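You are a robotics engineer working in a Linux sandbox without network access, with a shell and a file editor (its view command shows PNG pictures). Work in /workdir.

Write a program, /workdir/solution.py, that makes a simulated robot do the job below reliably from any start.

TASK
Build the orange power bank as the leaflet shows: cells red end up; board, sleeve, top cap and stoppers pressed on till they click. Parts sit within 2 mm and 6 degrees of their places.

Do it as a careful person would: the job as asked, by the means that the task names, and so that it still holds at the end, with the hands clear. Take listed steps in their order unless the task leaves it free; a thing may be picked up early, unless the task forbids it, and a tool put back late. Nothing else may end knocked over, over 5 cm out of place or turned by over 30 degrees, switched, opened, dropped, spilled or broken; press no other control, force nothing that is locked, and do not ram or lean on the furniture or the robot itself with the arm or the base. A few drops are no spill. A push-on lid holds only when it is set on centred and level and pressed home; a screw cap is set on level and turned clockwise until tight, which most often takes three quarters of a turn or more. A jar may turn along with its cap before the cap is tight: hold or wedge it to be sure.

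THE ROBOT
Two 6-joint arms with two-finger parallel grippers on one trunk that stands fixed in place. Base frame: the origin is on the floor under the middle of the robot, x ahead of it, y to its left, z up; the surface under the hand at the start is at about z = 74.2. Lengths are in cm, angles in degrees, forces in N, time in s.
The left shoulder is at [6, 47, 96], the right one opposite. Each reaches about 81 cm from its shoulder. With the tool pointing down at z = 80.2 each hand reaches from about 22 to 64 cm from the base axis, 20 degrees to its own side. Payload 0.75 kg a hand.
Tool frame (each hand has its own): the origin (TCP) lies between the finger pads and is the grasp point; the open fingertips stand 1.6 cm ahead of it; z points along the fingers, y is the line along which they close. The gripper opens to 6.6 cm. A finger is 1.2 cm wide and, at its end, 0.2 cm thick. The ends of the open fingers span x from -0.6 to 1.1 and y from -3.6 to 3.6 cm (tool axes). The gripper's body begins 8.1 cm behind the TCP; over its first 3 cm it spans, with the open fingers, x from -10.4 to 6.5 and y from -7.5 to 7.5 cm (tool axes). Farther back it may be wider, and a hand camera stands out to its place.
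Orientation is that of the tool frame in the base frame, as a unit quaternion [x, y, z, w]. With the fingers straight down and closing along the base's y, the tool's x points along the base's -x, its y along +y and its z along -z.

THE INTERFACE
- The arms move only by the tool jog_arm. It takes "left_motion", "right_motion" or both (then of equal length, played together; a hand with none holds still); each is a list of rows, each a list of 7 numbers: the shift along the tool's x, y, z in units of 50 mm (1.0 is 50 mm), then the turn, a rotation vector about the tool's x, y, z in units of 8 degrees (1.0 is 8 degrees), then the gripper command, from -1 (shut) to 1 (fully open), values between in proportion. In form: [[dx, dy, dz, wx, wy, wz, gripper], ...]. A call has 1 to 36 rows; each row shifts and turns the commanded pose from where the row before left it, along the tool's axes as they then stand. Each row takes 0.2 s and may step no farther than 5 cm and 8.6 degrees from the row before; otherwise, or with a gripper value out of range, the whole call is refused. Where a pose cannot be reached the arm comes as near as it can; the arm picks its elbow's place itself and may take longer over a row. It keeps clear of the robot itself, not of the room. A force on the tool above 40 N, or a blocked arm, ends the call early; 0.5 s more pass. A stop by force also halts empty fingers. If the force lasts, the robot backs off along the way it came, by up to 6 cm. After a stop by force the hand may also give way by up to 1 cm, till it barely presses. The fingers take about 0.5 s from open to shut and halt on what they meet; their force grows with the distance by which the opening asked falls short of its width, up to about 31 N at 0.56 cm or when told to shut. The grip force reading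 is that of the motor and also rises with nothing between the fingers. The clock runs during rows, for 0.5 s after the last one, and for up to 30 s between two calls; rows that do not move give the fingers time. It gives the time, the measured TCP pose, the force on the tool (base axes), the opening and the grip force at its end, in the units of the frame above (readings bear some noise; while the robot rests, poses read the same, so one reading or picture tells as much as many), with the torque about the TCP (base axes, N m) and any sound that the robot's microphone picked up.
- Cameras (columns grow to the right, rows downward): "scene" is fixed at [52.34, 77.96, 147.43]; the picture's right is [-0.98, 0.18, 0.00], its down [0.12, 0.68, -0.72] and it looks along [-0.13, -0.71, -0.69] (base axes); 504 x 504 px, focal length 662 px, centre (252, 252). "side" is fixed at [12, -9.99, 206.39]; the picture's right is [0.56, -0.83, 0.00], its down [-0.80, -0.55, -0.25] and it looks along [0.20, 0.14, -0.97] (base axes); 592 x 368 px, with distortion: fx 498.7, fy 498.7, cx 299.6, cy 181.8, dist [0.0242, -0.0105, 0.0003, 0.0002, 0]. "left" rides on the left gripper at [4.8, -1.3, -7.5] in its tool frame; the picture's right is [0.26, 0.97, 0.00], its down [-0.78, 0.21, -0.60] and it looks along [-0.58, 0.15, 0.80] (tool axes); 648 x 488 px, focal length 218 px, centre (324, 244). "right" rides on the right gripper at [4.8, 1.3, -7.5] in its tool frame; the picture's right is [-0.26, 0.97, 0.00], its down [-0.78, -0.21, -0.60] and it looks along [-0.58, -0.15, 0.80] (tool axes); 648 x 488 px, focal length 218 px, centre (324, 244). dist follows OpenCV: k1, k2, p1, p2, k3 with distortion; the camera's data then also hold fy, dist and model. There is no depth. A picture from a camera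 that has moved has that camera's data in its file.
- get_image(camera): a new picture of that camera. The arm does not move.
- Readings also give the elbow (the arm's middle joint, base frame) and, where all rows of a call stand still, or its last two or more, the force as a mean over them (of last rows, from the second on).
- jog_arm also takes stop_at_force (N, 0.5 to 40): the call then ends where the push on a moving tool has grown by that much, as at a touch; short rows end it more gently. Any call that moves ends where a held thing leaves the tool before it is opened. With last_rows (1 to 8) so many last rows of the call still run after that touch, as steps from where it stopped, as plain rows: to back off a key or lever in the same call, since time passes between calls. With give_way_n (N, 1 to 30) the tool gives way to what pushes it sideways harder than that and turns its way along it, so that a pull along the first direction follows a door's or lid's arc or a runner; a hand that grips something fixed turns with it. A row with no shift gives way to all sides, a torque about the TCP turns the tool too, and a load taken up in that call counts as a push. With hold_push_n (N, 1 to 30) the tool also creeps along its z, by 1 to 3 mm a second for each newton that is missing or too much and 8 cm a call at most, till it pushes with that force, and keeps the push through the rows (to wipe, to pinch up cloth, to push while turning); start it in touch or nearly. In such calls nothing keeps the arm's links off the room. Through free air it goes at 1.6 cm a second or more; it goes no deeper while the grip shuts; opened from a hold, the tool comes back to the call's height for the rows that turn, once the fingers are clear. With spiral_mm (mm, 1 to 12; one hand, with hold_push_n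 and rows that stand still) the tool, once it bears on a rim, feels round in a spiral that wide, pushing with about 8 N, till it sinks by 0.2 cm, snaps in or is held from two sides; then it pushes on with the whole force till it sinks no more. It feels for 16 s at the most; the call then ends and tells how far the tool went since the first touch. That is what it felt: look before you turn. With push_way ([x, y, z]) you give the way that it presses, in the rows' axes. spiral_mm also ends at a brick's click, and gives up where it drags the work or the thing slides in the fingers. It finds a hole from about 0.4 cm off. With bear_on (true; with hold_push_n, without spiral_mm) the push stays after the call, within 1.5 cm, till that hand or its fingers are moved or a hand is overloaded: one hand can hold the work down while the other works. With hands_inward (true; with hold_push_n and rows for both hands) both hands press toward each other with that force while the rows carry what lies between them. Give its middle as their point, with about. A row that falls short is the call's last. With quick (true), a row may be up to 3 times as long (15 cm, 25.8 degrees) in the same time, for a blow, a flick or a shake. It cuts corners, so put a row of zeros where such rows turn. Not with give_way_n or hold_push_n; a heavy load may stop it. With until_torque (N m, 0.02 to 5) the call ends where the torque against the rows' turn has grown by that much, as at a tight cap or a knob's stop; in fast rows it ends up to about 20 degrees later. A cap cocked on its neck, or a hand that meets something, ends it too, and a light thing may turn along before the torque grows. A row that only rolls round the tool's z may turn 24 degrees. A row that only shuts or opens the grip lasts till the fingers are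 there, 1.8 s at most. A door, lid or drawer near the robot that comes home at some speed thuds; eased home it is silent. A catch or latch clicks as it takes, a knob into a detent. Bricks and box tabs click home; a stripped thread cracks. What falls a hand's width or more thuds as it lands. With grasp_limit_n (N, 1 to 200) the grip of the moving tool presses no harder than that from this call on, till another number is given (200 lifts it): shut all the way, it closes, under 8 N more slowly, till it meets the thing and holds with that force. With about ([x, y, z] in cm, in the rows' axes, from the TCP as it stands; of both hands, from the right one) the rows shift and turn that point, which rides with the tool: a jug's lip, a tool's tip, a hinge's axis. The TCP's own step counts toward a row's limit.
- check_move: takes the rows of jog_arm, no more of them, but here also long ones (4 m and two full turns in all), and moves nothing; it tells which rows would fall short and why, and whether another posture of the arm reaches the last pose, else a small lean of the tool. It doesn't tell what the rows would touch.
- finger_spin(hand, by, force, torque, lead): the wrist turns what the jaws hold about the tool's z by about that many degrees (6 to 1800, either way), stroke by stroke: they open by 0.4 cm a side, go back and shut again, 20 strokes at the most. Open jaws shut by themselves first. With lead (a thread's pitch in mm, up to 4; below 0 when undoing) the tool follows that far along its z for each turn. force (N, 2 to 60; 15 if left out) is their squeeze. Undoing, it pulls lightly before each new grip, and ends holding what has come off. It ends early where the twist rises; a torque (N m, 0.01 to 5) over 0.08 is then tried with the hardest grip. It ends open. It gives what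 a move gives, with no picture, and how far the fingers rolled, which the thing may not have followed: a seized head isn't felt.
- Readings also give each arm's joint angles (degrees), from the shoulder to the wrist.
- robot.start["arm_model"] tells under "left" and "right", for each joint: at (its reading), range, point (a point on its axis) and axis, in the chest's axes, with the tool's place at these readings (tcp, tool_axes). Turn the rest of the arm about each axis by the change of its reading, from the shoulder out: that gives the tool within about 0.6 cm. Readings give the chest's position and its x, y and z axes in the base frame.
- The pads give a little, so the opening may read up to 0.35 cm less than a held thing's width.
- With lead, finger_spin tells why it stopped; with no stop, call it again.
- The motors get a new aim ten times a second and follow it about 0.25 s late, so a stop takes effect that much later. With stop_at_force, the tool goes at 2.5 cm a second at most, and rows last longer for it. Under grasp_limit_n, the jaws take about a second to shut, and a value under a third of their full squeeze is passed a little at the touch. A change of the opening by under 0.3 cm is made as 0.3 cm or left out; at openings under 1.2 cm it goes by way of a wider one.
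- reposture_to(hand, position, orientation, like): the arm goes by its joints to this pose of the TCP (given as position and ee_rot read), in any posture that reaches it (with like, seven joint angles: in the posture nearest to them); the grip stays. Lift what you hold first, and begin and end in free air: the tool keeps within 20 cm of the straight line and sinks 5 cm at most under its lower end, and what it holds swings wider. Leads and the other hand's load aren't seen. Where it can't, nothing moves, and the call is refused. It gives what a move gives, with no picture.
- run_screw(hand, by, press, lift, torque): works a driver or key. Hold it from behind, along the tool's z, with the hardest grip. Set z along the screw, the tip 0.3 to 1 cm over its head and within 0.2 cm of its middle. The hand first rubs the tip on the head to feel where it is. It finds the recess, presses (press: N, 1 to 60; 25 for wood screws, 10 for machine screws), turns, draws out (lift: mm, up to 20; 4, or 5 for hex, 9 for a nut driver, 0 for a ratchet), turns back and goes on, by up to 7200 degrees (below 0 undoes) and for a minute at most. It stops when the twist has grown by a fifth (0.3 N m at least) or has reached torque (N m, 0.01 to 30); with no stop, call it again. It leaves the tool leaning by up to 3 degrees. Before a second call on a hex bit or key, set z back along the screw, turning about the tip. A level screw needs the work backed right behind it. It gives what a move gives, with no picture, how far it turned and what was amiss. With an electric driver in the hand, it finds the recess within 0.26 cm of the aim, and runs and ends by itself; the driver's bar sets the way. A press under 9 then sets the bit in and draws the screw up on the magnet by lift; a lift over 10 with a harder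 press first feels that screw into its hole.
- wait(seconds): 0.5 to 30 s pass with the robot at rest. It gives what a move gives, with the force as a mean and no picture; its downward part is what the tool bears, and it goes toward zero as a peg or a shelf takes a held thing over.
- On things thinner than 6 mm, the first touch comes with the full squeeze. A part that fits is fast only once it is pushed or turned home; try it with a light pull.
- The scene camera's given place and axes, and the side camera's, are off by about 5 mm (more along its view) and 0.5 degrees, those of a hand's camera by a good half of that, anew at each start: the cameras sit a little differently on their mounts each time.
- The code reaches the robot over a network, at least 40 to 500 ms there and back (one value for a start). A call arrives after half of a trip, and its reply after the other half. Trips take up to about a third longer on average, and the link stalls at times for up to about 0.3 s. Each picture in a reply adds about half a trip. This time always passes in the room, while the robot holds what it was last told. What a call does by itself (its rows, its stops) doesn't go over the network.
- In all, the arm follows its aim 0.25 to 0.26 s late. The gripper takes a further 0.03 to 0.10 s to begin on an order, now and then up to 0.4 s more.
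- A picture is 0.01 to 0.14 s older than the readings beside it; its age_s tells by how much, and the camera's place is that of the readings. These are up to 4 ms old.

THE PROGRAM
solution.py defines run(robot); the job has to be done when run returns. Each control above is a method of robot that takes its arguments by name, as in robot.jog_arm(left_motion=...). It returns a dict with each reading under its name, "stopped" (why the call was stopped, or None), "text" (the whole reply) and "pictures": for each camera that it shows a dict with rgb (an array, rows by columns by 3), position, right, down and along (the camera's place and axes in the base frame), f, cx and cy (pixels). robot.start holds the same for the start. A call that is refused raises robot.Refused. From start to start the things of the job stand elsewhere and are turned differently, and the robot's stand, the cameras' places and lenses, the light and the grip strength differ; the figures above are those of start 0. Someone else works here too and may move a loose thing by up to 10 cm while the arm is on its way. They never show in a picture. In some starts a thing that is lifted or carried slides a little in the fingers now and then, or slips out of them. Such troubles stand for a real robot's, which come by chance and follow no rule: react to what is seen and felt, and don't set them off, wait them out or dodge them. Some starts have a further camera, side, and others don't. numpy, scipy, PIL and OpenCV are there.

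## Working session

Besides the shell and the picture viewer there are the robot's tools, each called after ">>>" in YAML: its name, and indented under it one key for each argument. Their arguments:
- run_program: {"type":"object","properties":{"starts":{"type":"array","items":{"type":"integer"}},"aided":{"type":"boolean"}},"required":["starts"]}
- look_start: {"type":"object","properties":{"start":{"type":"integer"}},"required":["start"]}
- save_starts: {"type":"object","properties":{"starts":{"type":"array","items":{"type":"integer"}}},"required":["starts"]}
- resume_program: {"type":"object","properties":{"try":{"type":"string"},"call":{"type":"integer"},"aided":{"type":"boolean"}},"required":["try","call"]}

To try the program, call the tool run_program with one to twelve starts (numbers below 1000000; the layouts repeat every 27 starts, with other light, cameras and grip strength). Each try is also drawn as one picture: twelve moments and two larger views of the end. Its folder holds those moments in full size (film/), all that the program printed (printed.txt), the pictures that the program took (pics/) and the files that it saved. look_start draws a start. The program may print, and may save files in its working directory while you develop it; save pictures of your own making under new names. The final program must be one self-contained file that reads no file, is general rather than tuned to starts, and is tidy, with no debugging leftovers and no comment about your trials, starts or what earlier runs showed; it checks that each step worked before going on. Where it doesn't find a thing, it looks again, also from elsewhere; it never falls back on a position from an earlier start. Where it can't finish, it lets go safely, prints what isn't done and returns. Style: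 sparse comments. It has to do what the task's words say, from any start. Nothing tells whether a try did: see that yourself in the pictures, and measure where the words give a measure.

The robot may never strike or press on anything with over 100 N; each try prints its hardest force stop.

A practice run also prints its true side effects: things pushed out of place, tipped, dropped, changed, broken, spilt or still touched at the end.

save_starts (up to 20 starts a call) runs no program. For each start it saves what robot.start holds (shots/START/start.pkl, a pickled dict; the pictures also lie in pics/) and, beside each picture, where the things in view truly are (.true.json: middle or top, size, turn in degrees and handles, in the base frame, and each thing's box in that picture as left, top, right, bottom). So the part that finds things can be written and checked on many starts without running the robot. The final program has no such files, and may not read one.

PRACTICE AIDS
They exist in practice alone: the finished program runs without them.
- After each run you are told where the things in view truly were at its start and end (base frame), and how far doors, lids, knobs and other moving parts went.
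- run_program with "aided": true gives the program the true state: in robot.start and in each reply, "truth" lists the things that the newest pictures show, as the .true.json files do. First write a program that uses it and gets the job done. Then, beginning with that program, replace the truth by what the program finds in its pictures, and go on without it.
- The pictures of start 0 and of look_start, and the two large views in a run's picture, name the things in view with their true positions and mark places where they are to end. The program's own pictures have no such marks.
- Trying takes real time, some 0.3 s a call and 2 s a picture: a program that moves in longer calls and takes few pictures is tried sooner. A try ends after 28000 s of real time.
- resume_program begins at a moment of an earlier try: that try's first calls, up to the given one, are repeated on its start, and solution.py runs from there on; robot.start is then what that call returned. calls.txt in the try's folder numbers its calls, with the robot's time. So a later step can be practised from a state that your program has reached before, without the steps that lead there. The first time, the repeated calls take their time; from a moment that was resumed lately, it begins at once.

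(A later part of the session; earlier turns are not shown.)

```bash
cd /workdir; cat src/h_hand.py
```

```text
from g_plan import *  #DEV


# ---------------------------------------------------------------- handling

# Postures that show the whole mat, and that bend every joint enough to calibrate the arm.
SURVEY = np.array([
    [25, 14, 107, 18, 73, 4], [26, -2, 135, 32, 57, -7], [-4, -1, 133, 24, 48, -42], [37, 33, 78, -21, 84, -62],
    [34, 22, 100, -28, 77, -86], [27, 21, 102, -33, 47, -143], [53, 38, 68, -25, 64, -99], [49, 55, 40, -32, 85, -53],
    [56, 48, 53, 19, 89, 16], [45, 52, 46, 25, 76, 91], [43, 38, 69, -1, 41, 133], [47, 31, 82, 19, 45, 118],
    [27, 14, 112, 29, 41, 75], [3, 2, 119, 9, 38, 134]]) * DEG


class Hand(Arm):
    """An arm that looks, and that keeps itself and what it holds clear of the things on the table."""

    def __init__(self, robot, side, table):
        super().__init__(robot, side)
        self.table = table
        self.target = self.held = self.hold = self.grasp = self.view = None

    def look(self):
        reply = self.robot.get_image(camera=self.side)
        self.listen(reply)
        self.view = View(self, reply["pictures"][self.side])
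        if self.held:
            self.held.pose = self.pose @ self.hold
        log_view(self, self.view)  #DBG
        return self.view

    def clouds(self):
        clouds = hand_clouds(max(self.grip, self.opening))
        if self.held:
            clouds.append((apply(self.hold, self.held.shape.surface), 0.0))
        return clouds

    def travel(self, goal, margin=1.2):
        """Goes to a pose; on long ways with more room, and with an empty hand above the cells' height."""
        ways = [(MAT_Z, margin), (MAT_Z + 11, 0.1)]
        if norm(gap(self.pose, goal)[:2]) > 7:
            ways.insert(0, (MAT_Z, 1.9) if self.held else (MAT_Z + 6.5, 1.2))
        for floor, room in ways:
            path = route(self, goal, self.clouds(), self.table.solids(self.held), floor, 2.2 if self.held else 4, room)
            if path is not None:
                if fumble(self, path): raise Failed("fumbled")  #DBG
                if self.follow(path, rest=1):
                    return
                break
        if not self.held or self.pinching():
            self.mishaps.append(goal)
        raise NoWay("there is no clear way") if path is None else Failed("the arm was stopped on its way")

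    def park(self):
        self.travel(shift(22, 35 * np.sign(self.shoulder[1]), 110) @ DOWN)

    def survey(self, lift):
        """Pictures of the whole table, with the shoulder lifted by that angle."""
        postures = SURVEY - lift * np.eye(6)[1]
        self.grip = WIDE
        self.anchor()
        self.travel(self.true_pose(postures[0]))
        views = [self.look()]
        for q in postures[1:]:
            if not self.follow(self.sweep(self.q, q, 4), rest=1):
                raise Failed("the arm was stopped on its way")
            views.append(self.look())
        return views

    def look_round(self, place, distance, count):
        views = []
        for pose in viewpoints(self, place, distance, count, self.clouds(), self.table.solids(self.held)):
            with contextlib.suppress(NoWay):
                self.travel(pose)
            views.append(self.look())
            if self.held:
                self.view.free = self.view.without(self.held.solids)
        return views

    def close_in(self, goal, point, way, tolerance=0.1):
        """Covers the last centimetre to a pose along a way, correcting as it goes."""
        place, bias = apply(goal, point)[0], self.bias
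        if not self.line(self.poised(goal, point, -way)):
            raise Failed("the hand met something")
        self.nudge(point, place - 0.5 * way)
        for tries in range(5):
            miss = self.nudge(point, place)
            if norm(miss) < tolerance * (1 if tries < 2 else 2):
                break
        if miss @ way < -0.3:
            self.bias = bias
        return miss

    def sink(self, depth):
        """Goes straight down, that far or till it is held up."""
        goal = raised(self.pose, -depth)
        for _ in range(3):
            before = pos(self.pose)[2]
            if self.line(goal, 0.45, learn=0, stop_at_force=14) or before - pos(self.pose)[2] < 0.3:
                break
            if pos(self.pose)[2] < pos(goal)[2] + 0.3 or self.held and not self.pinching():
                break

    def see(self, part):
        """Corrects a loose part's pose by a close picture."""
        view, others = self.look(), self.table.solids(part)
        upright_cell = part.shape is CELL and part.pose[2, 2] > 0.7
        spread = [0.6, 0.6, 0.04, 0.01, 0.01, 0.01 if upright_cell else 0.2]
        result = max((fit(part.shape, part.pose, [view], spread, others, slack) for slack in (0.15, 0.5)), key=merit)
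        if result.support < 0.62:
            guesses = variants(part.shape, part.pose, [0] if upright_cell else span(20, 5))
            shifts = grid(span(1.4, 0.1), span(1.4, 0.1), [0])
            result = max(result, locate(part.shape, guesses, shifts, 0.1, [view], spread, others), key=merit)
        show(view, part.shape, result, others, "see", part.pose)  #DBG
        if result.support < 0.45 or result.count < 20:
            raise Failed(f"the {part.shape.name} is not where it was")
        part.pose = result.pose

    def pinching(self):
        """Whether the fingers stand as far apart as the grasp is wide."""
        return self.opening > 0.05 and -0.45 < self.opening - self.grasp.width < 0.25 + 4 * abs(self.grasp.skew)

    def see_held(self):
        """Finds how the part sits in the fingers. Tells whether it was seen there."""
        view, part = self.look(), self.held
        if not self.pinching():
            return False
        # It can slide up or down between the pads, and swing about the line on which they close.
        others, across = self.table.solids(part), view.tool[:3, 1]
        ahead = unit(np.cross(across, UP))
        pivot = make_pose(apply(view.tool, TIP - 0.5 * UP)[0], np.c_[ahead, across, np.cross(ahead, across)])
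        spread = [0.07, 0.05, 0.15, 0.02, 0.1, 0.02]
        result = fit(part.shape, part.pose, [view], spread, others, 0.15, pivot)
        if result.support < 0.68:
            swung = pivot @ turn(1, span(36, 4) * DEG) @ inv(pivot) @ part.pose
            searches = (([part.pose], span(1.2, 0.1), span(1.2, 0.1)), (swung, span(0.4, 0.1), span(0.8, 0.1) - 0.4))
            slipped = [locate(part.shape, guesses, grid(along, span(0.1, 0.1), up) @ pivot[:3, :3].T, 0.1, [view],
                              spread, others, pivot) for guesses, along, up in searches]

            def credit(found):
                slide = untwist(inv(pivot) @ found.pose @ inv(part.pose) @ pivot)
                return (found.support - 0.5) * min(found.count, 40) - 2.5 * norm(slide[:3]) - 8 * norm(slide[3:])

            pads = apply(view.tool, grid((0.1, 0.5, 0.9), [0], (1.35, 0.6, -0.2)))
            result = max([result] + [found for found in slipped if found.support > 0.55
                                     and Part(part.shape, found.pose).hull.distance(pads).min() < 0], key=credit)
        show(view, part.shape, result, others, "held", part.pose)  #DBG
        if result.support < 0.45:
            return False
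        part.pose, self.hold = result.pose, inv(view.tool) @ result.pose
        return True

    def pick(self, part, grasp):
        self.target, self.grip, self.snapped = part, grasp.opening, False
        for _ in range(2):
            before = part.pose
            self.travel(part.pose @ grasp.pose @ shift(z=-BACK_OFF))
            self.see(part)
            if norm(gap(before @ grasp.pose, part.pose @ grasp.pose)[:3]) < 0.5:
                break
        goal = part.pose @ grasp.pose
        miss = self.close_in(goal, TIP, goal[:3, 2])
        seen, self.grasp = untwist(inv(self.pose) @ goal), grasp
        if norm(miss) < 0.45:
            self.set_grip(0)
        note("  grip", miss, seen[3:] / DEG, self.opening, self.grip_force, "bias", self.bias / DEG)  #DBG
        if not self.pinching():
            self.mishaps.append(goal)
            self.set_grip(grasp.opening)
            self.line(self.pose @ shift(z=-BACK_OFF))
            raise Failed(f"the fingers missed the {part.shape.name}")
        # The fingers centre the part and, unless it sticks askew, turn it square.
        if self.opening < grasp.width + 0.02:
            grasp.pose, grasp.skew = grasp.square, 0
        self.held, self.hold = part, twist(seen * [1, 0, 1, 0, 1, 0]) @ inv(grasp.pose)
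        check = self.pinching if grasp.skew or part.shape is STOPPER else self.see_held
        if not self.line(raised(self.pose, 2.5)) or not check():
            raise Failed(f"the {part.shape.name} did not come up with the hand")

    def release(self, gape):
        """Opens the fingers a little and backs away."""
        part, self.held = self.held, None
        part.pose = self.pose @ self.hold
        self.set_grip(max(self.opening, self.grasp.width) + gape)
        self.line(self.pose @ shift(z=-2.0))
        self.grip = WIDE if self.grasp.width > 0.5 else self.grip
        self.line(self.pose @ shift(z=1.5 - BACK_OFF))

    def put_down(self, goal):
        """Sets the held part down, unless it has slid in the fingers on the way. Tells whether it did."""
        part, hold = self.held, self.hold
        self.travel(raised(goal, 2.0) @ inv(hold))
        if not self.grasp.skew:
            self.see_held()
        if norm(untwist(self.hold @ inv(hold))[3:]) > 8 * DEG:
            return False
        point = pos(self.hold @ shift(*part.shape.middle))
        self.close_in(raised(goal, 0.25) @ inv(self.hold), point, -UP, 0.25)
        self.nudge(point, self.place_of(point) - (pos(self.pose @ self.hold)[2] - pos(goal)[2] + 0.1) * UP, learn=0)
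        self.release(1.8)
        part.pose, part.moves, part.checked = resting(part.shape, part.pose), part.moves + 1, False
        self.see(part)
        return True
def fumble(hand, path): return False  #DBG
```

```bash
cd /workdir; cat src/c_arm.py src/b_kin.py
```

```text
from b_kin import *  #DEV


# ---------------------------------------------------------------- one arm and its gripper

ROW_UNITS = np.array([5, 5, 5, 8 * DEG, 8 * DEG, 8 * DEG])
WIDE = 6.6
FRICTION_BAND = np.array([0.14, 0.20, 0.42, 0.12, 0.20, 0.12]) * DEG
STIFFNESS = np.array([280, 280, 230, 110, 110, 60])  # N m per radian


class Arm(Kinematics):
    """Moves one hand to true poses, making up for the friction in its joints."""

    def __init__(self, robot, side):
        super().__init__(robot.start, side)
        self.robot, self.side = robot, side
        self.grip = WIDE
        self.snapped, self.mishaps = False, []
        self.note(robot.start)
        self.way, self.bias = np.eye(6)[1], np.zeros((2, 6))
        self.aim = self.pose

    def anchor(self):
        """Orders the arm to stay where it is. Rows only change the order, which a stop leaves unknown."""
        order = self.q + self.lag(self.q, self.way)
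        self.aim = self.fk(order)
        try:
            self.note(self.robot.reposture_to(
                hand=self.side, position=pos(self.aim).tolist(), like=np.insert(order / DEG, 2, 0).tolist(),
                orientation=Rotation.from_matrix(self.aim[:3, :3]).as_quat().tolist()))
        except self.robot.Refused as refusal:
            note("   TEXT anchor refused", refusal)  #DBG
            self.aim = self.fk(self.q)

    def note(self, reply):
        side = self.side
        q = np.array(reply[side + "_joint angles"])[JOINTS] * DEG
        read = make_pose(reply[side + "_position"], Rotation.from_quat(reply[side + "_ee_rot"]).as_matrix())
        trust = 1 / np.array([0.02] * 3 + [0.05 * DEG] * 3 + [0.035 * DEG] * 6)
        A = np.vstack([self.jacobian(q), np.eye(6)]) * trust[:, None]
        self.q = q + np.linalg.lstsq(A, np.r_[gap(self.fk(q), read), np.zeros(6)] * trust, rcond=None)[0]
        self.opening = reply[side + "_opening"]
        self.force = np.array(reply[side + "_force"])
        self.listen(reply)
        trace(self, reply)  #DBG

    def listen(self, reply):
        """Notes a part's clicking home, and its coming off again."""
        for line in reply["text"].splitlines():
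            for sound in re.findall(r"\b(snap|click|pop)", line) if line.startswith("heard") else []:
                self.snapped = sound != "pop"

    @property
    def pose(self):
        return self.true_pose(self.q)

    def lag(self, q, way):
        """How far the order has to lead each joint when it moves that way."""
        lag = FRICTION_BAND * way + self.bias[1] * (1 + way) / 2 + self.bias[0] * (1 - way) / 2
        lag[1] += ((way[1] - 1) * abs(self.gravity(q)[1]) * 0.09 - 0.5) * DEG
        return lag

    def send(self, orders, rest=0, **options):
        """Plays joint orders as rows. Tells whether all of them ran."""
        if not np.isfinite(orders).all():
            raise Failed("the way is out of reach")
        rows = []
        for goal in self.fk(orders):
            size = np.abs(gap(self.aim, goal))
            count = int(max(norm(size[:3]) / 4.8, norm(size[3:]) / (8.4 * DEG))) + 1
            for T in blend(self.aim, goal, np.arange(1, count + 1) / count):
                rows.append(np.round(untwist(inv(self.aim) @ T) / ROW_UNITS, 3))
                self.aim = self.aim @ twist(rows[-1] * ROW_UNITS)
        rows = [[*map(float, row), 2 * self.grip / WIDE - 1] for row in rows + [np.zeros(6)] * rest]
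        for first in range(0, len(rows), 36):
            reply = self.robot.jog_arm(**{self.side + "_motion": rows[first:first + 36]}, **options)
            self.note(reply)
            if reply["stopped"] or "out of reach" in reply["text"]:
                self.way = np.zeros(6)
                self.anchor()
                return False
        return True

    def follow(self, path, learn=0.3, **options):
        """Leads the joints along a path of readings; those that are to stay keep their orders."""
        if not np.isfinite(path).all():
            raise Failed("the way is out of reach")
        moving = np.abs(np.array(path) - self.q).max(0) > 0.02 * DEG
        orders, kept, last = [], self.ik(self.aim), self.q
        for q in path:
            self.way = np.clip(self.way + moving * (q - last) / (0.03 * DEG), -1, 1)
            orders.append(np.where(moving, q + self.lag(q, self.way), kept))
            last = q
        if not self.send(np.array(orders), **options):
            return False
        miss = learn * moving * np.clip(last - self.q, -0.4 * DEG, 0.4 * DEG) * [1, 1, 1, 0.5, 0.5, 0.5]
        self.bias = np.clip(self.bias + miss * np.where([self.way < 0, self.way > 0], 1, 0.3), -2.5 * DEG, 2.5 * DEG)
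        return True

    def straight(self, A, B, step):
        """Readings along the straight way from one pose to another, with a gentle start."""
        d = gap(A, B)
        count = int(max(norm(d[:3]) / step, norm(d[3:]) / (step * 3 * DEG))) + 1
        t = np.arange(1, count + 1) / count
        return self.readings_for(blend(A, B, np.r_[min(0.2 / count, 0.05), t] if count > 1 else t))

    def sweep(self, start, end, step):
        """Readings from one posture to another, with a gentle start and end."""
        poses = self.fk(np.linspace(start, end, 9))
        d = gap(poses[:-1], poses[1:])
        count = int(max(norm(d[:, :3]).sum() / step, norm(d[:, 3:]).sum() / (7 * DEG))) + 1
        t = np.cumsum(np.r_[0.4, np.ones(count), 0.4])
        return start + np.outer(t / t[-1], end - start)

    def line(self, goal, step=1.0, **options):
        return self.follow(self.straight(self.pose, goal, step), rest=1, **options)

    def place_of(self, point):
        return apply(self.pose, point)[0]

    def levered(self, q, point, place):
        """Readings that bring a point of the tool to a place with the wrist left as it is."""
        q = q.copy()
        for _ in range(2):
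            T, J = self.true_pose(q), self.jacobian(q)
            here = apply(T, point)[0]
            q[:3] += np.linalg.solve(J[:3, :3] + np.cross(J[3:, :3].T, here - pos(T)).T, place - here)
        return q

    def nudge(self, point, place, learn=0.5):
        """A small step by the big joints alone, as the wrist's joints stick and jump."""
        q = self.levered(self.q, point, place)
        if abs(q[0] - self.q[0]) < 0.06 * DEG:
            q[0] = self.q[0]
        if not self.follow([q], learn, rest=1):
            raise Failed("the hand met something")
        return self.place_of(point) - place

    def poised(self, goal, point, offset):
        """The pose from which a nudge, against the offset, leads to the goal."""
        return self.true_pose(self.levered(self.readings_for(goal), point, apply(goal, point)[0] + offset))

    def press(self, point, floor, most):
        """Pushes straight down at a point of the tool, harder step by step, till it clicks or is at the floor."""
        order, idle = self.ik(self.aim), self.force[2]
        J, start, push = self.jacobian(self.q), self.place_of(point), 0.0
        lever = J[2] + np.cross(J[3:].T, start - pos(self.pose))[:, 2]
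        while not self.snapped and self.force[2] - min(idle, 0) < most - 1.5 and push < 2 * most:
            moved = self.place_of(point) - start
            if norm(moved[:2]) > 0.5 or start[2] + moved[2] < floor:
                break
            push += np.clip(most - self.force[2], 2, 6)
            if not self.send(np.array([order - push * lever / 100 / STIFFNESS]), rest=1):
                return
            note("   push %.0f" % push, self.force, self.place_of(point) - start, "%.2f" % (self.place_of(point)[2] - floor), self.snapped)  #DBG
        self.way *= 0
        self.send(np.array([self.q + self.lag(self.q, self.way)]))

        self.grip = float(np.clip(opening, 0, WIDE))
        self.send(np.zeros((0, 6)), rest=2)
from a_geom import *  #DEV


# ---------------------------------------------------------------- kinematics

JOINTS = [0, 1, 3, 4, 5, 6]
STAND, LINKS, PLACE = slice(18, 21), slice(21, 23), [0, 18, 19, 20, 23, 24]


class Kinematics:
    """One arm: its nominal model, and the errors between its readings and its true place."""

    def __init__(self, start, side):
        model = start["arm_model"][side]
        points = np.array(model["point"])[JOINTS]
        axes = np.array(model["axis"])[JOINTS]
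        at = np.array(model["at"])[JOINTS] * DEG
        self.limits = np.array(model["range"])[JOINTS] * DEG
        self.sense = np.sign(axes[0, 2])
        self.shoulder = points[1] + np.round(start["chest position"], 1)
        upper = points[2] - points[1]
        self.crank = np.arctan2(np.cross(axes[1], [0, 0, 1]) @ upper, upper[2]) - at[1]
        self.links = norm(np.array([upper, points[4] - points[2]]))
        self.hand = norm(model["tcp"] - points[4])
        self.trim = np.eye(4)
        tool = Rotation.from_matrix(np.array(model["tool_axes"]).T).as_matrix()
        self.trim[:3, :3] = self.fk(at)[:3, :3].T @ tool
        s = self.sense
        axes = [[-0.2560 * s, -0.7757, -0.5768], [0.9667, -0.2054 * s, -0.1527 * s], [0, -0.5968, 0.8024]]
        self.nominal_mount = make_pose([4.825, 1.285 * s, -7.428], Rotation.from_matrix(axes).as_matrix())
        self.set_errors(np.zeros(len(ERROR_SPREAD)))

    def frames(self, q, stretch=0):
        q, links = np.asarray(q, float), self.links + stretch
        base = shift(*self.shoulder) @ turn(2, self.sense * q[..., 0])
        upper = base @ turn(1, q[..., 1] + self.crank)
        elbow = upper @ shift(z=links[0]) @ turn(1, q[..., 2] - self.crank)
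        fore = elbow @ shift(z=links[1]) @ turn(2, self.sense * q[..., 3])
        wrist = fore @ turn(1, q[..., 4])
        tool = wrist @ turn(2, self.sense * q[..., 5]) @ shift(z=self.hand) @ self.trim
        return base, upper, elbow, fore, wrist, tool

    def fk(self, q, stretch=0):
        return self.frames(q, stretch)[-1]

    def jacobian(self, q):
        frames = self.frames(q)
        axes = np.stack([F[..., :3, k] * (self.sense if k == 2 else 1)
                         for F, k in zip(frames, (2, 1, 1, 2, 1, 2))], -2)
        levers = np.stack([pos(frames[-1]) - pos(F) for F in frames], -2)
        return np.swapaxes(np.concatenate([np.cross(axes, levers), axes], -1), -1, -2)

    def ik(self, T, stretch=0):
        """Joint angles with the elbow up; NaN where the pose is out of reach."""
        T = T @ inv(self.trim)
        upper, fore = self.links + stretch
        d = pos(T) - self.hand * T[..., :3, 2] - self.shoulder
        azimuth = np.arctan2(d[..., 1], d[..., 0])
        c = (norm(d) ** 2 - upper ** 2 - fore ** 2) / (2 * upper * fore)
        bend = np.where(np.abs(c) <= 1, np.arccos(np.clip(c, -1, 1)), np.nan)
        lean = (np.arctan2(norm(d[..., :2]), d[..., 2])
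                - np.arctan2(fore * np.sin(bend), upper + fore * np.cos(bend)))
        M = np.swapaxes(turn(2, azimuth) @ turn(1, lean + bend), -1, -2) @ T
        return np.stack([self.sense * azimuth, lean - self.crank, bend + self.crank,
                         self.sense * np.arctan2(M[..., 1, 2], M[..., 0, 2]),
                         np.arccos(np.clip(M[..., 2, 2], -1, 1)),
                         self.sense * np.arctan2(M[..., 2, 1], -M[..., 2, 0])], -1)

    def gravity(self, q):
        """Rough torques (N m) of the arm's own weight on its joints."""
        _, upper, elbow, _, wrist, tool = self.frames(q)
        J = self.jacobian(q)
        masses = ((2, 8.0, (pos(upper) + pos(elbow)) / 2), (3, 7.0, (pos(elbow) + pos(wrist)) / 2),
                  (6, 8.0, pos(tool @ shift(-1.2, 0, -12))))
        torque = np.zeros(np.shape(q))
        for joints, weight, centre in masses:
            lever = (centre - pos(tool))[..., None]
            rise = J[..., 2, :] + J[..., 3, :] * lever[..., 1, :] - J[..., 4, :] * lever[..., 0, :]
            torque[..., :joints] -= weight * rise[..., :joints] / 100
        return torque

    def set_errors(self, errors):
        self.errors = errors
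        self.mount = shift(*errors[12:15]) @ self.nominal_mount @ twist(np.r_[0, 0, 0, errors[15:18]])
        self.stand = shift(*self.shoulder) @ twist(np.r_[errors[23:], errors[STAND], 0]) @ shift(*-self.shoulder)

    def slack(self, q):
        return self.errors[:6] + self.errors[6:12] * self.gravity(q)

    def true_pose(self, q):
        return self.stand @ self.fk(q + self.slack(q), self.errors[LINKS])

    def readings_for(self, T):
        q = self.ik(inv(self.stand) @ T, self.errors[LINKS])
        return q - self.slack(q - self.errors[:6])


ERROR_SPREAD = np.concatenate([
    np.array([0.7, 0.7, 0.7, 2.5, 2.5, 2.5]) * DEG,      # joint offsets
    np.array([0.001, 0.04, 0.06, 0.2, 0.3, 0.001]) * DEG,  # joint give per N m
    [0.2, 0.2, 0.2], np.array([0.3, 0.3, 0.3]) * DEG,      # the camera on its mount
    [0.4, 0.7 * DEG, 0.7 * DEG],                           # height and tilt of the shoulder
    [0.15, 0.15],                                          # lengths of the links
    [0.4, 0.4]])                                           # place of the shoulder
```

```bash
cd /workdir; cat src/i_table.py
```

```text
from h_hand import *  #DEV


# ---------------------------------------------------------------- finding things

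CORNER, SCALE, SIZE = np.array([14.0, -22.0]), 0.15, (400, 560)
MAT_SIZE, MAT_THICKNESS = np.array([35.0, 50.0]), 0.2
EASY_REACH = 41


def ramp(value, low, high):
    return np.clip((value - low) / (high - low), 0, 1)


def tint(view, grey, colour):
    """How much each pixel has of a colour, the mat's grey being known."""
    r, g, b = np.moveaxis(cv2.GaussianBlur(view.rgb.astype(np.float32), (0, 0), 0.7) / grey, -1, 0)
    light = (r + g + b) / 3
    r, g, b = (channel / (light + 0.1) for channel in (r, g, b))
    return {"green": lambda: ramp(g - np.maximum(r, b), 0.04, 0.14),
            "orange": lambda: ramp(r - b, 0.4, 0.65) * ramp(g - b, 0.1, 0.2),
            "blue": lambda: ramp(b - g, 0.08, 0.2) * ramp(g - r, 0.55, 0.35),
            "pink": lambda: ramp(r - g, 0.1, 0.2) * ramp(g - b, 0.22, 0.14),
            "dark": lambda: ramp(light, 0.85, 0.5) * ramp(np.abs(r - b), 0.35, 0.2)}[colour]()


def corneredness(view, solids):
    free = cv2.erode(view.without(solids), np.ones((3, 3)))[..., None]
    x, y = (slope * free for slope in view.slope(0.7))
    size = norm(x) + norm(y) + 0.06
    xx, xy, yy = (cv2.GaussianBlur(np.sum(a * b, -1) / size ** 2, (0, 0), 3.5) for a, b in ((x, x), (x, y), (y, y)))
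    return np.sqrt(np.maximum(xx + yy - np.hypot(xx - yy, 2 * xy), 0))


def chart(views, images, z, solids=()):
    """The mean of the images on a level plane, leaving out what the solids hide."""
    total = weights = 0
    xs, ys = (CORNER[k] + SCALE * np.arange(SIZE[k], dtype=np.float32) for k in (0, 1))
    for view, image in zip(views, images):
        flat, seen, _ = view.laid_on(shift(*CORNER, z), SCALE, SIZE, image, view.without(solids))
        x, y, height = pos(view.pose) - z * UP
        weight = seen * height ** 2 / (height ** 2 + (xs - x) ** 2 + (ys[:, None] - y) ** 2) ** 2 * 400
        weight = weight.reshape(weight.shape + (1,) * (flat.ndim - 2))
        total, weights = total + weight * flat, weights + weight
    return (total / (weights + 0.02)).astype(np.float32)


def peaks(score, count, apart):
    """Places and pixels of the chart's highest peaks."""
    size = int(apart / SCALE) * 2 + 1
    rows, columns = np.nonzero((score == cv2.dilate(score, np.ones((size, size)))) & (score > 0))
    order = np.argsort(-score[rows, columns])[:count]
    return [(CORNER + SCALE * np.array([j, i]), (i, j)) for i, j in zip(rows[order], columns[order])]


def edge_field(image, faint):
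    """The way in which the edges run, as the cosine and sine of twice their angle; short where they are faint."""
    x, y = (cv2.Sobel(image, -1, k, 1 - k).reshape(image.shape) for k in (1, 0))
    return np.sum([x * x - y * y, 2 * x * y], -1) / (np.sum(x * x + y * y, -1) + faint ** 2)


def footprints(layer, length, width, count):
    """Where a rectangle stands out in a chart, of a tint by its area, of colours by its outline: score, place, yaw."""
    side = span(np.hypot(length, width) / 2 + 1.5, SCALE)
    points = np.stack(np.broadcast_arrays(side, side[:, None], 0), -1)
    yaws = np.arange(0, 180, 6) * DEG if abs(length - width) > 0.1 else np.zeros(1)
    block = prism(length, width, -9, 9, 0.3 if len(yaws) > 1 else length / 2)
    distances = np.float32([block.moved(turn(2, yaw)).distance(points) for yaw in yaws])
    if layer.ndim == 2:
        areas = [(np.float32(d < 0), np.clip(0.75 - np.abs(d - 0.75), 0, 0.4)) for d in distances]
        scores = [cv2.filter2D(layer, -1, inside / inside.sum() - 0.7 * around / around.sum()) for inside, around in areas]
    else:
        lines = edge_field(layer, 80)
        rims = [edge_field(np.tanh(d / 0.15)[..., None], 2) for d in distances]
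        scores = [sum(cv2.filter2D(line, -1, kernel) for line, kernel in zip(lines, rim)) / np.hypot(*rim).sum()
                  for rim in rims]
    best, which = np.max(scores, 0), np.argmax(scores, 0)
    return [(best[at], place, yaws[which[at]]) for place, at in peaks(best, count, min(length, width) * 0.8)]


def nearest_views(views, place, count=5):
    seen = [view for view in views if view.shows(view.project(place[None]))[0]]
    return sorted(seen, key=lambda view: norm(pos(view.pose) - place))[:count]


def find_leaflet(views, mat):
    """The leaflet leans back beyond the mat. Its print is sharp on that plane, and darkest 10 cm right of its middle."""
    greys = [view.rgb.mean(2, dtype=np.float32) for view in views]
    prints = [np.tanh((cv2.GaussianBlur(g, (0, 0), 1.5) - cv2.GaussianBlur(g, (0, 0), 5)) / 10) for g in greys]

    def flattened(images, corner, size):
        plane = corner @ turn(1, np.pi / 2) @ turn(2, np.pi / 2)
        return np.array([flat * seen for flat, seen, _ in
                         (view.laid_on(plane, 0.4, size, image) for view, image in zip(views, images))])

    def sharpness(base):
        flats = flattened(prints, base @ shift(y=-18), (90, 45))
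        return np.sum(flats.sum(0) ** 2 - (flats ** 2).sum(0))

    beyond, yaw = grid(np.arange(1, 15, 0.7), span(9, 3) * DEG).T
    base = max(placed(mat[0] + MAT_SIZE[0] / 2 + beyond, mat[1], MAT_Z, yaw) @ turn(1, LEAFLET_LEAN), key=sharpness)
    strips = flattened(greys, base @ shift(0, -30, 2.5), (100, 13))
    light = (strips.sum(0) + 20) / ((strips > 0).sum(0) + 0.1)
    darkest = -30 + 0.4 * (11 + np.convolve(light.mean(0), np.ones(23), "valid").argmin())
    return prism(4, 45, 0, 28, at=(2, darkest + 10)).moved(base)


LEAFLET_LEAN = 20 * DEG
UPRIGHT, ON_FACE, ON_END, ON_HEAD = np.eye(4), turn(0, np.pi / 2), turn(1, np.pi / 2), turn(0, np.pi)
# How many there are of a shape, how they mostly lie, and at what share of their height they show best.
Kind = collections.namedtuple("Kind", "count lies plainest")
KIT = {SLEEVE: Kind(1, [ON_FACE, UPRIGHT, ON_END], 1.0), CELL: Kind(6, [UPRIGHT, ON_FACE], 0.55),
       CARRIER: Kind(1, [UPRIGHT], 1.0), CAP: Kind(1, [UPRIGHT], 1.0), FRAME: Kind(1, [UPRIGHT], 0.7),
       BOARD: Kind(1, [UPRIGHT], 0.3), STOPPER: Kind(2, [UPRIGHT, ON_END, ON_HEAD], 0.6)}
ROBOT = ([prism(30, 140, 60, 88), prism(37, 140, 60, 81)]
         + [prism(19, 19, 70, 104, 9.5, at=(6, y)) for y in (47, -47)])


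def attitudes(shape, tilted):
    """Turns that cover the ways in which a part can lie: flat on a face, or tilted."""
    found = []
    for pitch in range(0, 181, 15):
        count = 1 if shape is CELL else max(2 * round(6 * np.sin(pitch * DEG)), 1)
        for roll in np.arange(count) * 180 / count:
            if tilted != (pitch % 90 == roll % 90 == 0):
                yaws = np.arange(0, 360 if pitch % 180 else 1 if shape is CELL else 180, 12)
                found += list(turn(2, yaws * DEG) @ turn(1, pitch * DEG) @ turn(2, roll * DEG))
    return found


def relief(solids):
    """A chart of how high the solids stand above the mat."""
    heights = np.zeros(SIZE[::-1], np.float32)
    for solid in sorted(solids, key=lambda solid: solid.corners[:, 2].max()):
        rim = cv2.convexHull(np.int32(np.round((solid.corners[:, :2] - CORNER) / SCALE)))
        cv2.fillConvexPoly(heights, rim, solid.corners[:, 2].max() - MAT_Z)
    return heights


def stopper_poses(place, floor=MAT_Z):
    return [lying(STOPPER, T, place, 0, floor) for T in attitudes(STOPPER, False)]


def sureness(result):
    """A match's support, marked down where little of the part is seen."""
    return (result.support * result.count + 6) / (result.count + 25)


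def distinct(shape, results, solids):
    """The fair matches, the best first, that lie neither in each other nor in the solids."""
    kept = []
    for result in sorted(results, key=lambda result: (0.45 - result.support) * result.count):
        part = Part(shape, result.pose)
        if result.support > 0.45 and all(solid.distance(pos(part.middle)) > 0 for solid in solids):
            kept.append(result)
            solids = solids + [part.hull]
    return kept


def top_end_up(pose, views):
    """The lying sleeve's pose with the right end as its top: the lettering is nearer to that end."""
    spots = grid(span(2.4, 0.1), [2.6 * np.sign(pose[2, 1])], 4.35 + span(2.2, 0.1))
    side = 0
    for view in views:
        pixels = view.project(apply(pose, spots))
        if view.shows(pixels).mean() > 0.9:
            colour = lookup(view.rgb, pixels).astype(float)
            pale = colour[:, 2] / (colour[:, 0] + 1)
            side += ramp(pale - np.median(pale), 0.08, 0.25) * view.shows(pixels) @ (spots[:, 2] - 4.35)
    return pose if side >= 0 else pose @ shift(z=8.7) @ turn(1, np.pi)


class Table:
    """What is known of the parts and of the things round them."""

    def __init__(self):
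        self.parts, self.lost, self.foams, self.room = [], [], [], list(ROBOT)
        self.grey = self.stack = self.views = None
        self.mat = CORNER + SCALE * np.array(SIZE) / 2
        self.levelled = False
        self.ruled_out, self.lanes = [], []
        self.give = 0.0  # How far the hand may brush into foam and loose parts, where there is no other way.

    def solids(self, *but):
        """All that is in the way, but these parts. The things of the other job lie low, right of the mat."""
        edge = min([self.mat[1] - MAT_SIZE[1] / 2 - 2.5] + [pos(part.middle)[1] - 6.5 for part in self.parts])
        other_job = prism(MAT_SIZE[0], 40, MAT_Z, MAT_Z + 2.2, at=(self.mat[0], edge - 20))
        yielding = [solid.shrunk(self.give) for solid in solids_of(self.parts, *but, *self.built()) + self.foams]
        return solids_of(self.built(), *but) + yielding + self.room + [other_job]

    def of(self, shape):
        return [part for part in self.parts if part.shape is shape]

    def loose(self, shape):
        return [part for part in self.of(shape) if part.seat is None]

    def built(self):
        return [part for part in self.parts if part.seat is not None]

    def move_stack(self, pose):
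        self.stack = placed(*pos(pose)[:2], MAT_Z, yaw_of(pose))
        for part in self.built():
            part.pose = self.stack @ part.seat

    def find_room(self, views):
        """Finds the mat and its leaflet, and leaves room for the next leaflet and for the shelf on the left."""
        colours = chart(views, [view.rgb.astype(np.float32) for view in views], MAT_Z)
        middle = colours[150:380, 110:240].reshape(-1, 3)
        self.grey = np.median(middle[np.ptp(middle, axis=1) < 0.2 * middle.mean(1)], 0)
        r, g, b = np.moveaxis(colours / self.grey, -1, 0)
        matlike = (np.abs(r - b) < 0.04) & (np.abs(r - g) < 0.04) & (np.abs(g - 1) < 0.3)
        self.mat = peaks(cv2.blur(matlike.astype(np.float32), tuple((MAT_SIZE / SCALE).astype(int))), 1, 5)[0][0]
        far, right = self.mat + MAT_SIZE * [0.5, -0.5]
        other_leaflet = prism(4, 45, 0, 28, at=(2, -25.5)).moved(shift(far + 1, right, MAT_Z) @ turn(1, LEAFLET_LEAN))
        shelf = prism(60, 40, MAT_Z, MAT_Z + 90, at=self.mat + [-38, MAT_SIZE[1] / 2 + 36])
        self.room = ROBOT + [find_leaflet(views, self.mat), other_leaflet, shelf]

    def find_foams(self, views):
        images = [tint(view, self.grey, "pink") for view in views]
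        self.foams = []
        for height, least in ((1.85, 40), (0.8, 2)):
            pink = chart(views, images, MAT_Z + height, solids_of(self.parts) + self.foams) > 0.5
            pink = cv2.morphologyEx(pink.astype(np.uint8), cv2.MORPH_OPEN, np.ones((5, 5)))
            for contour in cv2.findContours(pink, cv2.RETR_EXTERNAL, cv2.CHAIN_APPROX_SIMPLE)[0]:
                middle, size, yaw = cv2.minAreaRect(contour)
                place, size = CORNER + SCALE * np.array(middle), SCALE * (np.array(size) + 1)
                if size.prod() > least and (np.abs(place - self.mat) < MAT_SIZE / 2).all():
                    self.foams.append(prism(*size + 0.4, 0, height).moved(placed(*place, MAT_Z, yaw * DEG)))

    def site_costs(self, places, shoulder):
        """What speaks against building at these places: the reach, and the room that the hand needs at other parts."""
        costs = 1.3 * np.maximum(np.abs(norm(places - shoulder[:2]) - EASY_REACH) - 5, 0)
        for weight, points in self.lanes:
            room = norm(places[:, None] - points[:, :2]).min(1, initial=99) - norm(CARRIER.size[:2]) / 2
            costs += weight * np.interp(room, [-4, 0, 1.5], [1, 0.6, 0])
        return costs

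    def free_spots(self, part, shoulders):
        """Places on the mat to put a part, within easy reach of these shoulders, and what speaks against each."""
        places = self.mat + grid(span(15, 1.5), span(22.5, 1.5))
        points = np.c_[places, np.full(len(places), MAT_Z + 0.5)]
        room = np.min([solid.distance(points) for solid in self.solids(part)]
                      + [*(MAT_SIZE / 2 + 1.5 - np.abs(places - self.mat)).T], 0)
        radius = norm(part.shape.size if part.shape is SLEEVE or part.pose[2, 2] < 0.7 else part.shape.size[:2]) / 2
        costs = np.where(room > 0.65 * radius + 1, 4 / np.maximum(room - 0.85 * radius, 0.5), np.inf)
        costs += norm(places - pos(part.pose)[:2]) / 30
        for shoulder in shoulders:
            costs += np.maximum(np.abs(norm(places - shoulder[:2]) - EASY_REACH) - 7, 0) / 3
        if part.shape is CARRIER:
            costs += self.site_costs(places, shoulders[0])
        if self.built():
            costs += np.maximum(15 - norm(places - pos(self.stack)[:2]), 0) / 2
        chosen = []
        for k in np.argsort(costs):
            if len(chosen) < 6 and np.isfinite(costs[k]) and all(norm(places[k] - places[j]) > 4 for j in chosen):
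                chosen.append(k)
        return places[chosen], costs[chosen]

    def in_bounds(self, place):
        near_mat = (np.abs(place - self.mat) < MAT_SIZE / 2 + [9, 11]).all()
        return near_mat and min(solid.distance(np.r_[place, MAT_Z + 0.5]) for solid in self.room) > 1

    def stopper_hints(self, views, count):
        solids = solids_of(self.parts) + self.foams
        layer = chart(views, [corneredness(view, solids) for view in views], MAT_Z + 0.7, solids)
        places = [place for place, _ in peaks(cv2.GaussianBlur(layer, (0, 0), 2), 120, 1.5)
                  if self.in_bounds(place) and all(norm(place - other) > 1.5 for other in self.ruled_out)]
        places.sort(key=lambda place: place[1] < self.mat[1] - MAT_SIZE[1] / 2 - 1)
        return [stopper_poses(place) for place in places[:count]]

    def hints(self, shape, views, count, lies, floor=MAT_Z):
        """Places where a part of this shape may be, the likeliest first, each with poses to try there."""
        if shape is STOPPER:
            return self.stopper_hints(views, count)
        images = [tint(view, self.grey, shape.colour) if shape.colour else np.float32(view.rgb) for view in views]
        found = []
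        for lie in lies:
            size = np.abs(lie[:3, :3]) @ shape.size
            layer = chart(views, images, floor + KIT[shape].plainest * size[2], solids_of(self.parts))
            for score, place, yaw in footprints(layer, *size[:2], count + 8):
                pose = lying(shape, lie, place, yaw, floor)
                if shape is CELL:
                    poses = [pose, pose @ shift(z=6.5) @ turn(1, np.pi)]
                else:
                    poses = variants(shape, pose, (-4, 0, 4), (0, -9, 9, -18, 18) if shape is BOARD else (0,))
                if score > 0.15 and self.in_bounds(place):
                    found.append((score, poses))
        return [poses for _, poses in sorted(found, key=lambda entry: -entry[0])[:count]]

    def fallen(self, part, views):
        """Where a lost part may have come to rest: in a seat, flat on the mat or on other things, or leaning."""
        shape, step = part.shape, 0.15 if part.shape is STOPPER else 0.3
        for coming in STEPS[len(self.built()):]:
            if coming.shape is shape and self.built():
                yield variants(shape, self.stack @ coming.seat, span(15, 5), (0, -6, 6))
        spots = pos(part.middle)[:2] + grid(span(27 * step, step), span(27 * step, step))
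        ground, near = relief(solids_of(self.parts) + self.foams), nearest_views(views, pos(part.middle), 4)
        for tilted in (False, True):
            found = []
            for T in attitudes(shape, tilted):
                body = apply(T, shape.body)
                z = (lookup(ground, (spots[:, None] + body[:, :2] - CORNER) / SCALE) - body[:, 2]).max(1)
                rise = z + body[:, 2].min()
                places = np.c_[spots, MAT_Z + z][(not tilted) | (rise > 0.03) & (rise < 0.6 + 9 * (shape is CELL))]
                if len(places) and near:
                    pose = shift(*places.mean(0)) @ T @ shift(*-shape.middle)
                    scores = scored(shape, pose, places - places.mean(0), step, near)
                    found.append((scores.max(), shift(*places[scores.argmax()] - places.mean(0)) @ pose))
            for _, pose in sorted(found, key=lambda entry: -entry[0])[:6]:
                yield variants(shape, pose, (-4, 0, 4), (0, -6, 6))

    def settled(self, shape, result, views):
        """The match laid flat on the mat, or on the bare table beside it, unless the pictures speak against that."""
        flat = resting(shape, result.pose)
        place = apply(flat, shape.middle)[0, :2]
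        if norm(gap(flat, result.pose)[3:]) > 6 * DEG and shape is not STOPPER:
            return result
        beyond = (np.abs(place - self.mat) - MAT_SIZE / 2).max()
        heights = [0] * int(beyond < 1.5) + [-MAT_THICKNESS] * int(beyond > -0.5)
        again = locate(shape, [flat] + (stopper_poses(place) if shape is STOPPER else []),
                       grid(span(0.45, 0.15), span(0.45, 0.15), heights), 0.15, views,
                       [0.3, 0.3, 0.02, 0.005, 0.005, 0.1], self.solids())
        sunk = foot(Part(shape, result.pose)) < MAT_Z + min(heights) - 0.2
        lying_cell = shape is CELL and abs(flat[2, 2]) < 0.5
        return again if sunk or lying_cell or again.support > result.support - 0.07 else result

    def is_absurd(self, shape, result):
        """Whether a match cannot be the part: in the table, in another thing, or among the other job's things."""
        part = Part(shape, result.pose)
        place = pos(part.middle)
        if shape is STOPPER:
            buried = np.any([other.hull.distance(apply(part.middle, shape.body)) < 0 for other in self.parts], 0)
            if buried.mean() > 0.35 or any(norm(place - pos(other.middle)) < 1.3 for other in self.of(shape)):
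                return True
            if any(norm(place[:2] - other) < 1 for other in self.ruled_out):
                return True
        astray = place[1] < self.mat[1] - MAT_SIZE[1] / 2 - 2 and sureness(result) < 0.65
        return result.count < 40 or astray or self.levelled and foot(part) < MAT_Z - 0.5

    def examine(self, shape, poses, views, within=0.75):
        """The best match for a part near one of the poses."""
        heights = (-0.1, 0.15, 0.45, 0.8) if self.levelled else span(1.2, 0.3)
        near = nearest_views(views, apply(poses[0], shape.middle)[0])
        shifts = grid(span(within, 0.15), span(within, 0.15), (-0.2, 0) if shape is STOPPER else heights)
        tilt = 0.1 if shape in (BOARD, STOPPER) else 0.04
        spread = [0.3, 0.3, 0.15, tilt, tilt, 0.1]
        result = locate(shape, poses, shifts, 0.15, near, spread, self.solids(), tries=6 if shape is STOPPER else 3)
        if shape is STOPPER and 0.45 < result.support < 0.68:
            tipped = variants(shape, result.pose, (-6, 0, 6), (-20, -10, 10, 20))
            result = max(result, locate(shape, tipped, grid(*[span(0.2, 0.1)] * 3), 0.1, near, spread, self.solids()),
                         key=merit)
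        if self.levelled and foot(Part(shape, result.pose)) < MAT_Z + 0.45:
            result = self.settled(shape, result, near)
        note("     hint", shape.name, apply(result.pose, shape.middle)[0], result.pose[2, :3], "%.2f %d" % result[1:3])  #DBG
        if shape is SLEEVE and abs(result.pose[2, 1]) > 0.7:
            result = result._replace(pose=top_end_up(result.pose, near))
        return result._replace(support=0) if self.is_absurd(shape, result) else result

    def find(self, shape, views):
        """Adds the missing parts of this shape, as far as the pictures show them."""
        kind, results = KIT[shape], []
        wanted, lost = kind.count - len(self.of(shape)), [part for part in self.lost if part.shape is shape]
        if not wanted:
            return
        lies = kind.lies + [ON_HEAD] * (len(kind.lies) == 1 and len(lost))
        for poses in itertools.chain(([part.pose] for part in lost), self.hints(shape, views, wanted + 6, lies),
                                     *(self.fallen(part, views) for part in lost)):
            result = self.examine(shape, poses, views)
            results = distinct(shape, results + [result], solids_of(self.parts))
            if sum(sureness(result) > (0.7 if lost else 0.58) for result in results) >= wanted:
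                break
        for result in results[:wanted]:
            part = lost.pop() if lost else Part(shape, None)
            part.pose, part.checked = result.pose, False
            self.parts.append(part)
        self.lost = [part for part in self.lost if part not in self.parts]

    def forget(self, part):
        self.parts.remove(part)
        self.lost.append(part)
        part.lost_at = part.pose

    def is_gone(self, shape, pose, views, *parts):
        near = nearest_views(views, apply(pose, shape.middle)[0])
        result = fit(shape, pose, near, [0.3, 0.3, 0.05, 0.01, 0.01, 0.05], self.solids(*parts), 0.3)
        note("     there?", shape.name, pos(pose), "%.2f %d" % result[1:3])  #DBG
        return result.count > 40 and result.support < 0.42

    def find_stack(self, views):
        built = self.built()
        top = max((part for part in built if part.shape in (CARRIER, FRAME, SLEEVE, CAP)), key=lambda p: p.seat[2, 3])
        self.parts = [part for part in self.parts if part not in built]
        results = [self.examine(merged(built), [pose @ turn(2, a) @ inv(top.seat) for pose in poses for a in (0, np.pi)], views)
                   for poses in self.hints(top.shape, views, 4, [UPRIGHT], MAT_Z + top.seat[2, 3])]
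        self.parts += built
        best = max(results, key=merit, default=None)
        if best and best.support > 0.45:
            self.move_stack(best.pose)

    def update(self, views, held=None):
        """Forgets the parts that are no longer where they were, and looks for all that is missing."""
        built, self.views = self.built(), views
        for part in [part for part in self.parts if part is not held and part not in built]:
            if self.is_gone(part.shape, part.pose, views, part):
                self.forget(part)
        if built and self.is_gone(merged(built), self.stack, views, *built):
            self.find_stack(views)
        for shape in KIT:
            if shape is STOPPER and len(views) == len(SURVEY):
                self.find_foams(views)
            self.find(shape, views)

    def inspect(self, stopper, views):
        """Judges a stopper anew by close pictures: so small a thing is easily mistaken from afar."""
        place, floor = pos(stopper.middle)[:2], foot(stopper) if foot(stopper) > MAT_Z + 1 else MAT_Z
        self.parts.remove(stopper)
        result = self.examine(STOPPER, [stopper.pose] + stopper_poses(place, floor), views, 1.5)
        for view in views: show(view, STOPPER, result, self.solids(), "inspect%d" % id(view), stopper.pose)  #DBG
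        if result.support > 0.55:
            stopper.pose, stopper.checked = result.pose, True
            self.parts.append(stopper)
            return
        self.ruled_out.append(place)
        if stopper.lost_at is not None:
            stopper.pose = stopper.lost_at
            self.lost.append(stopper)
```

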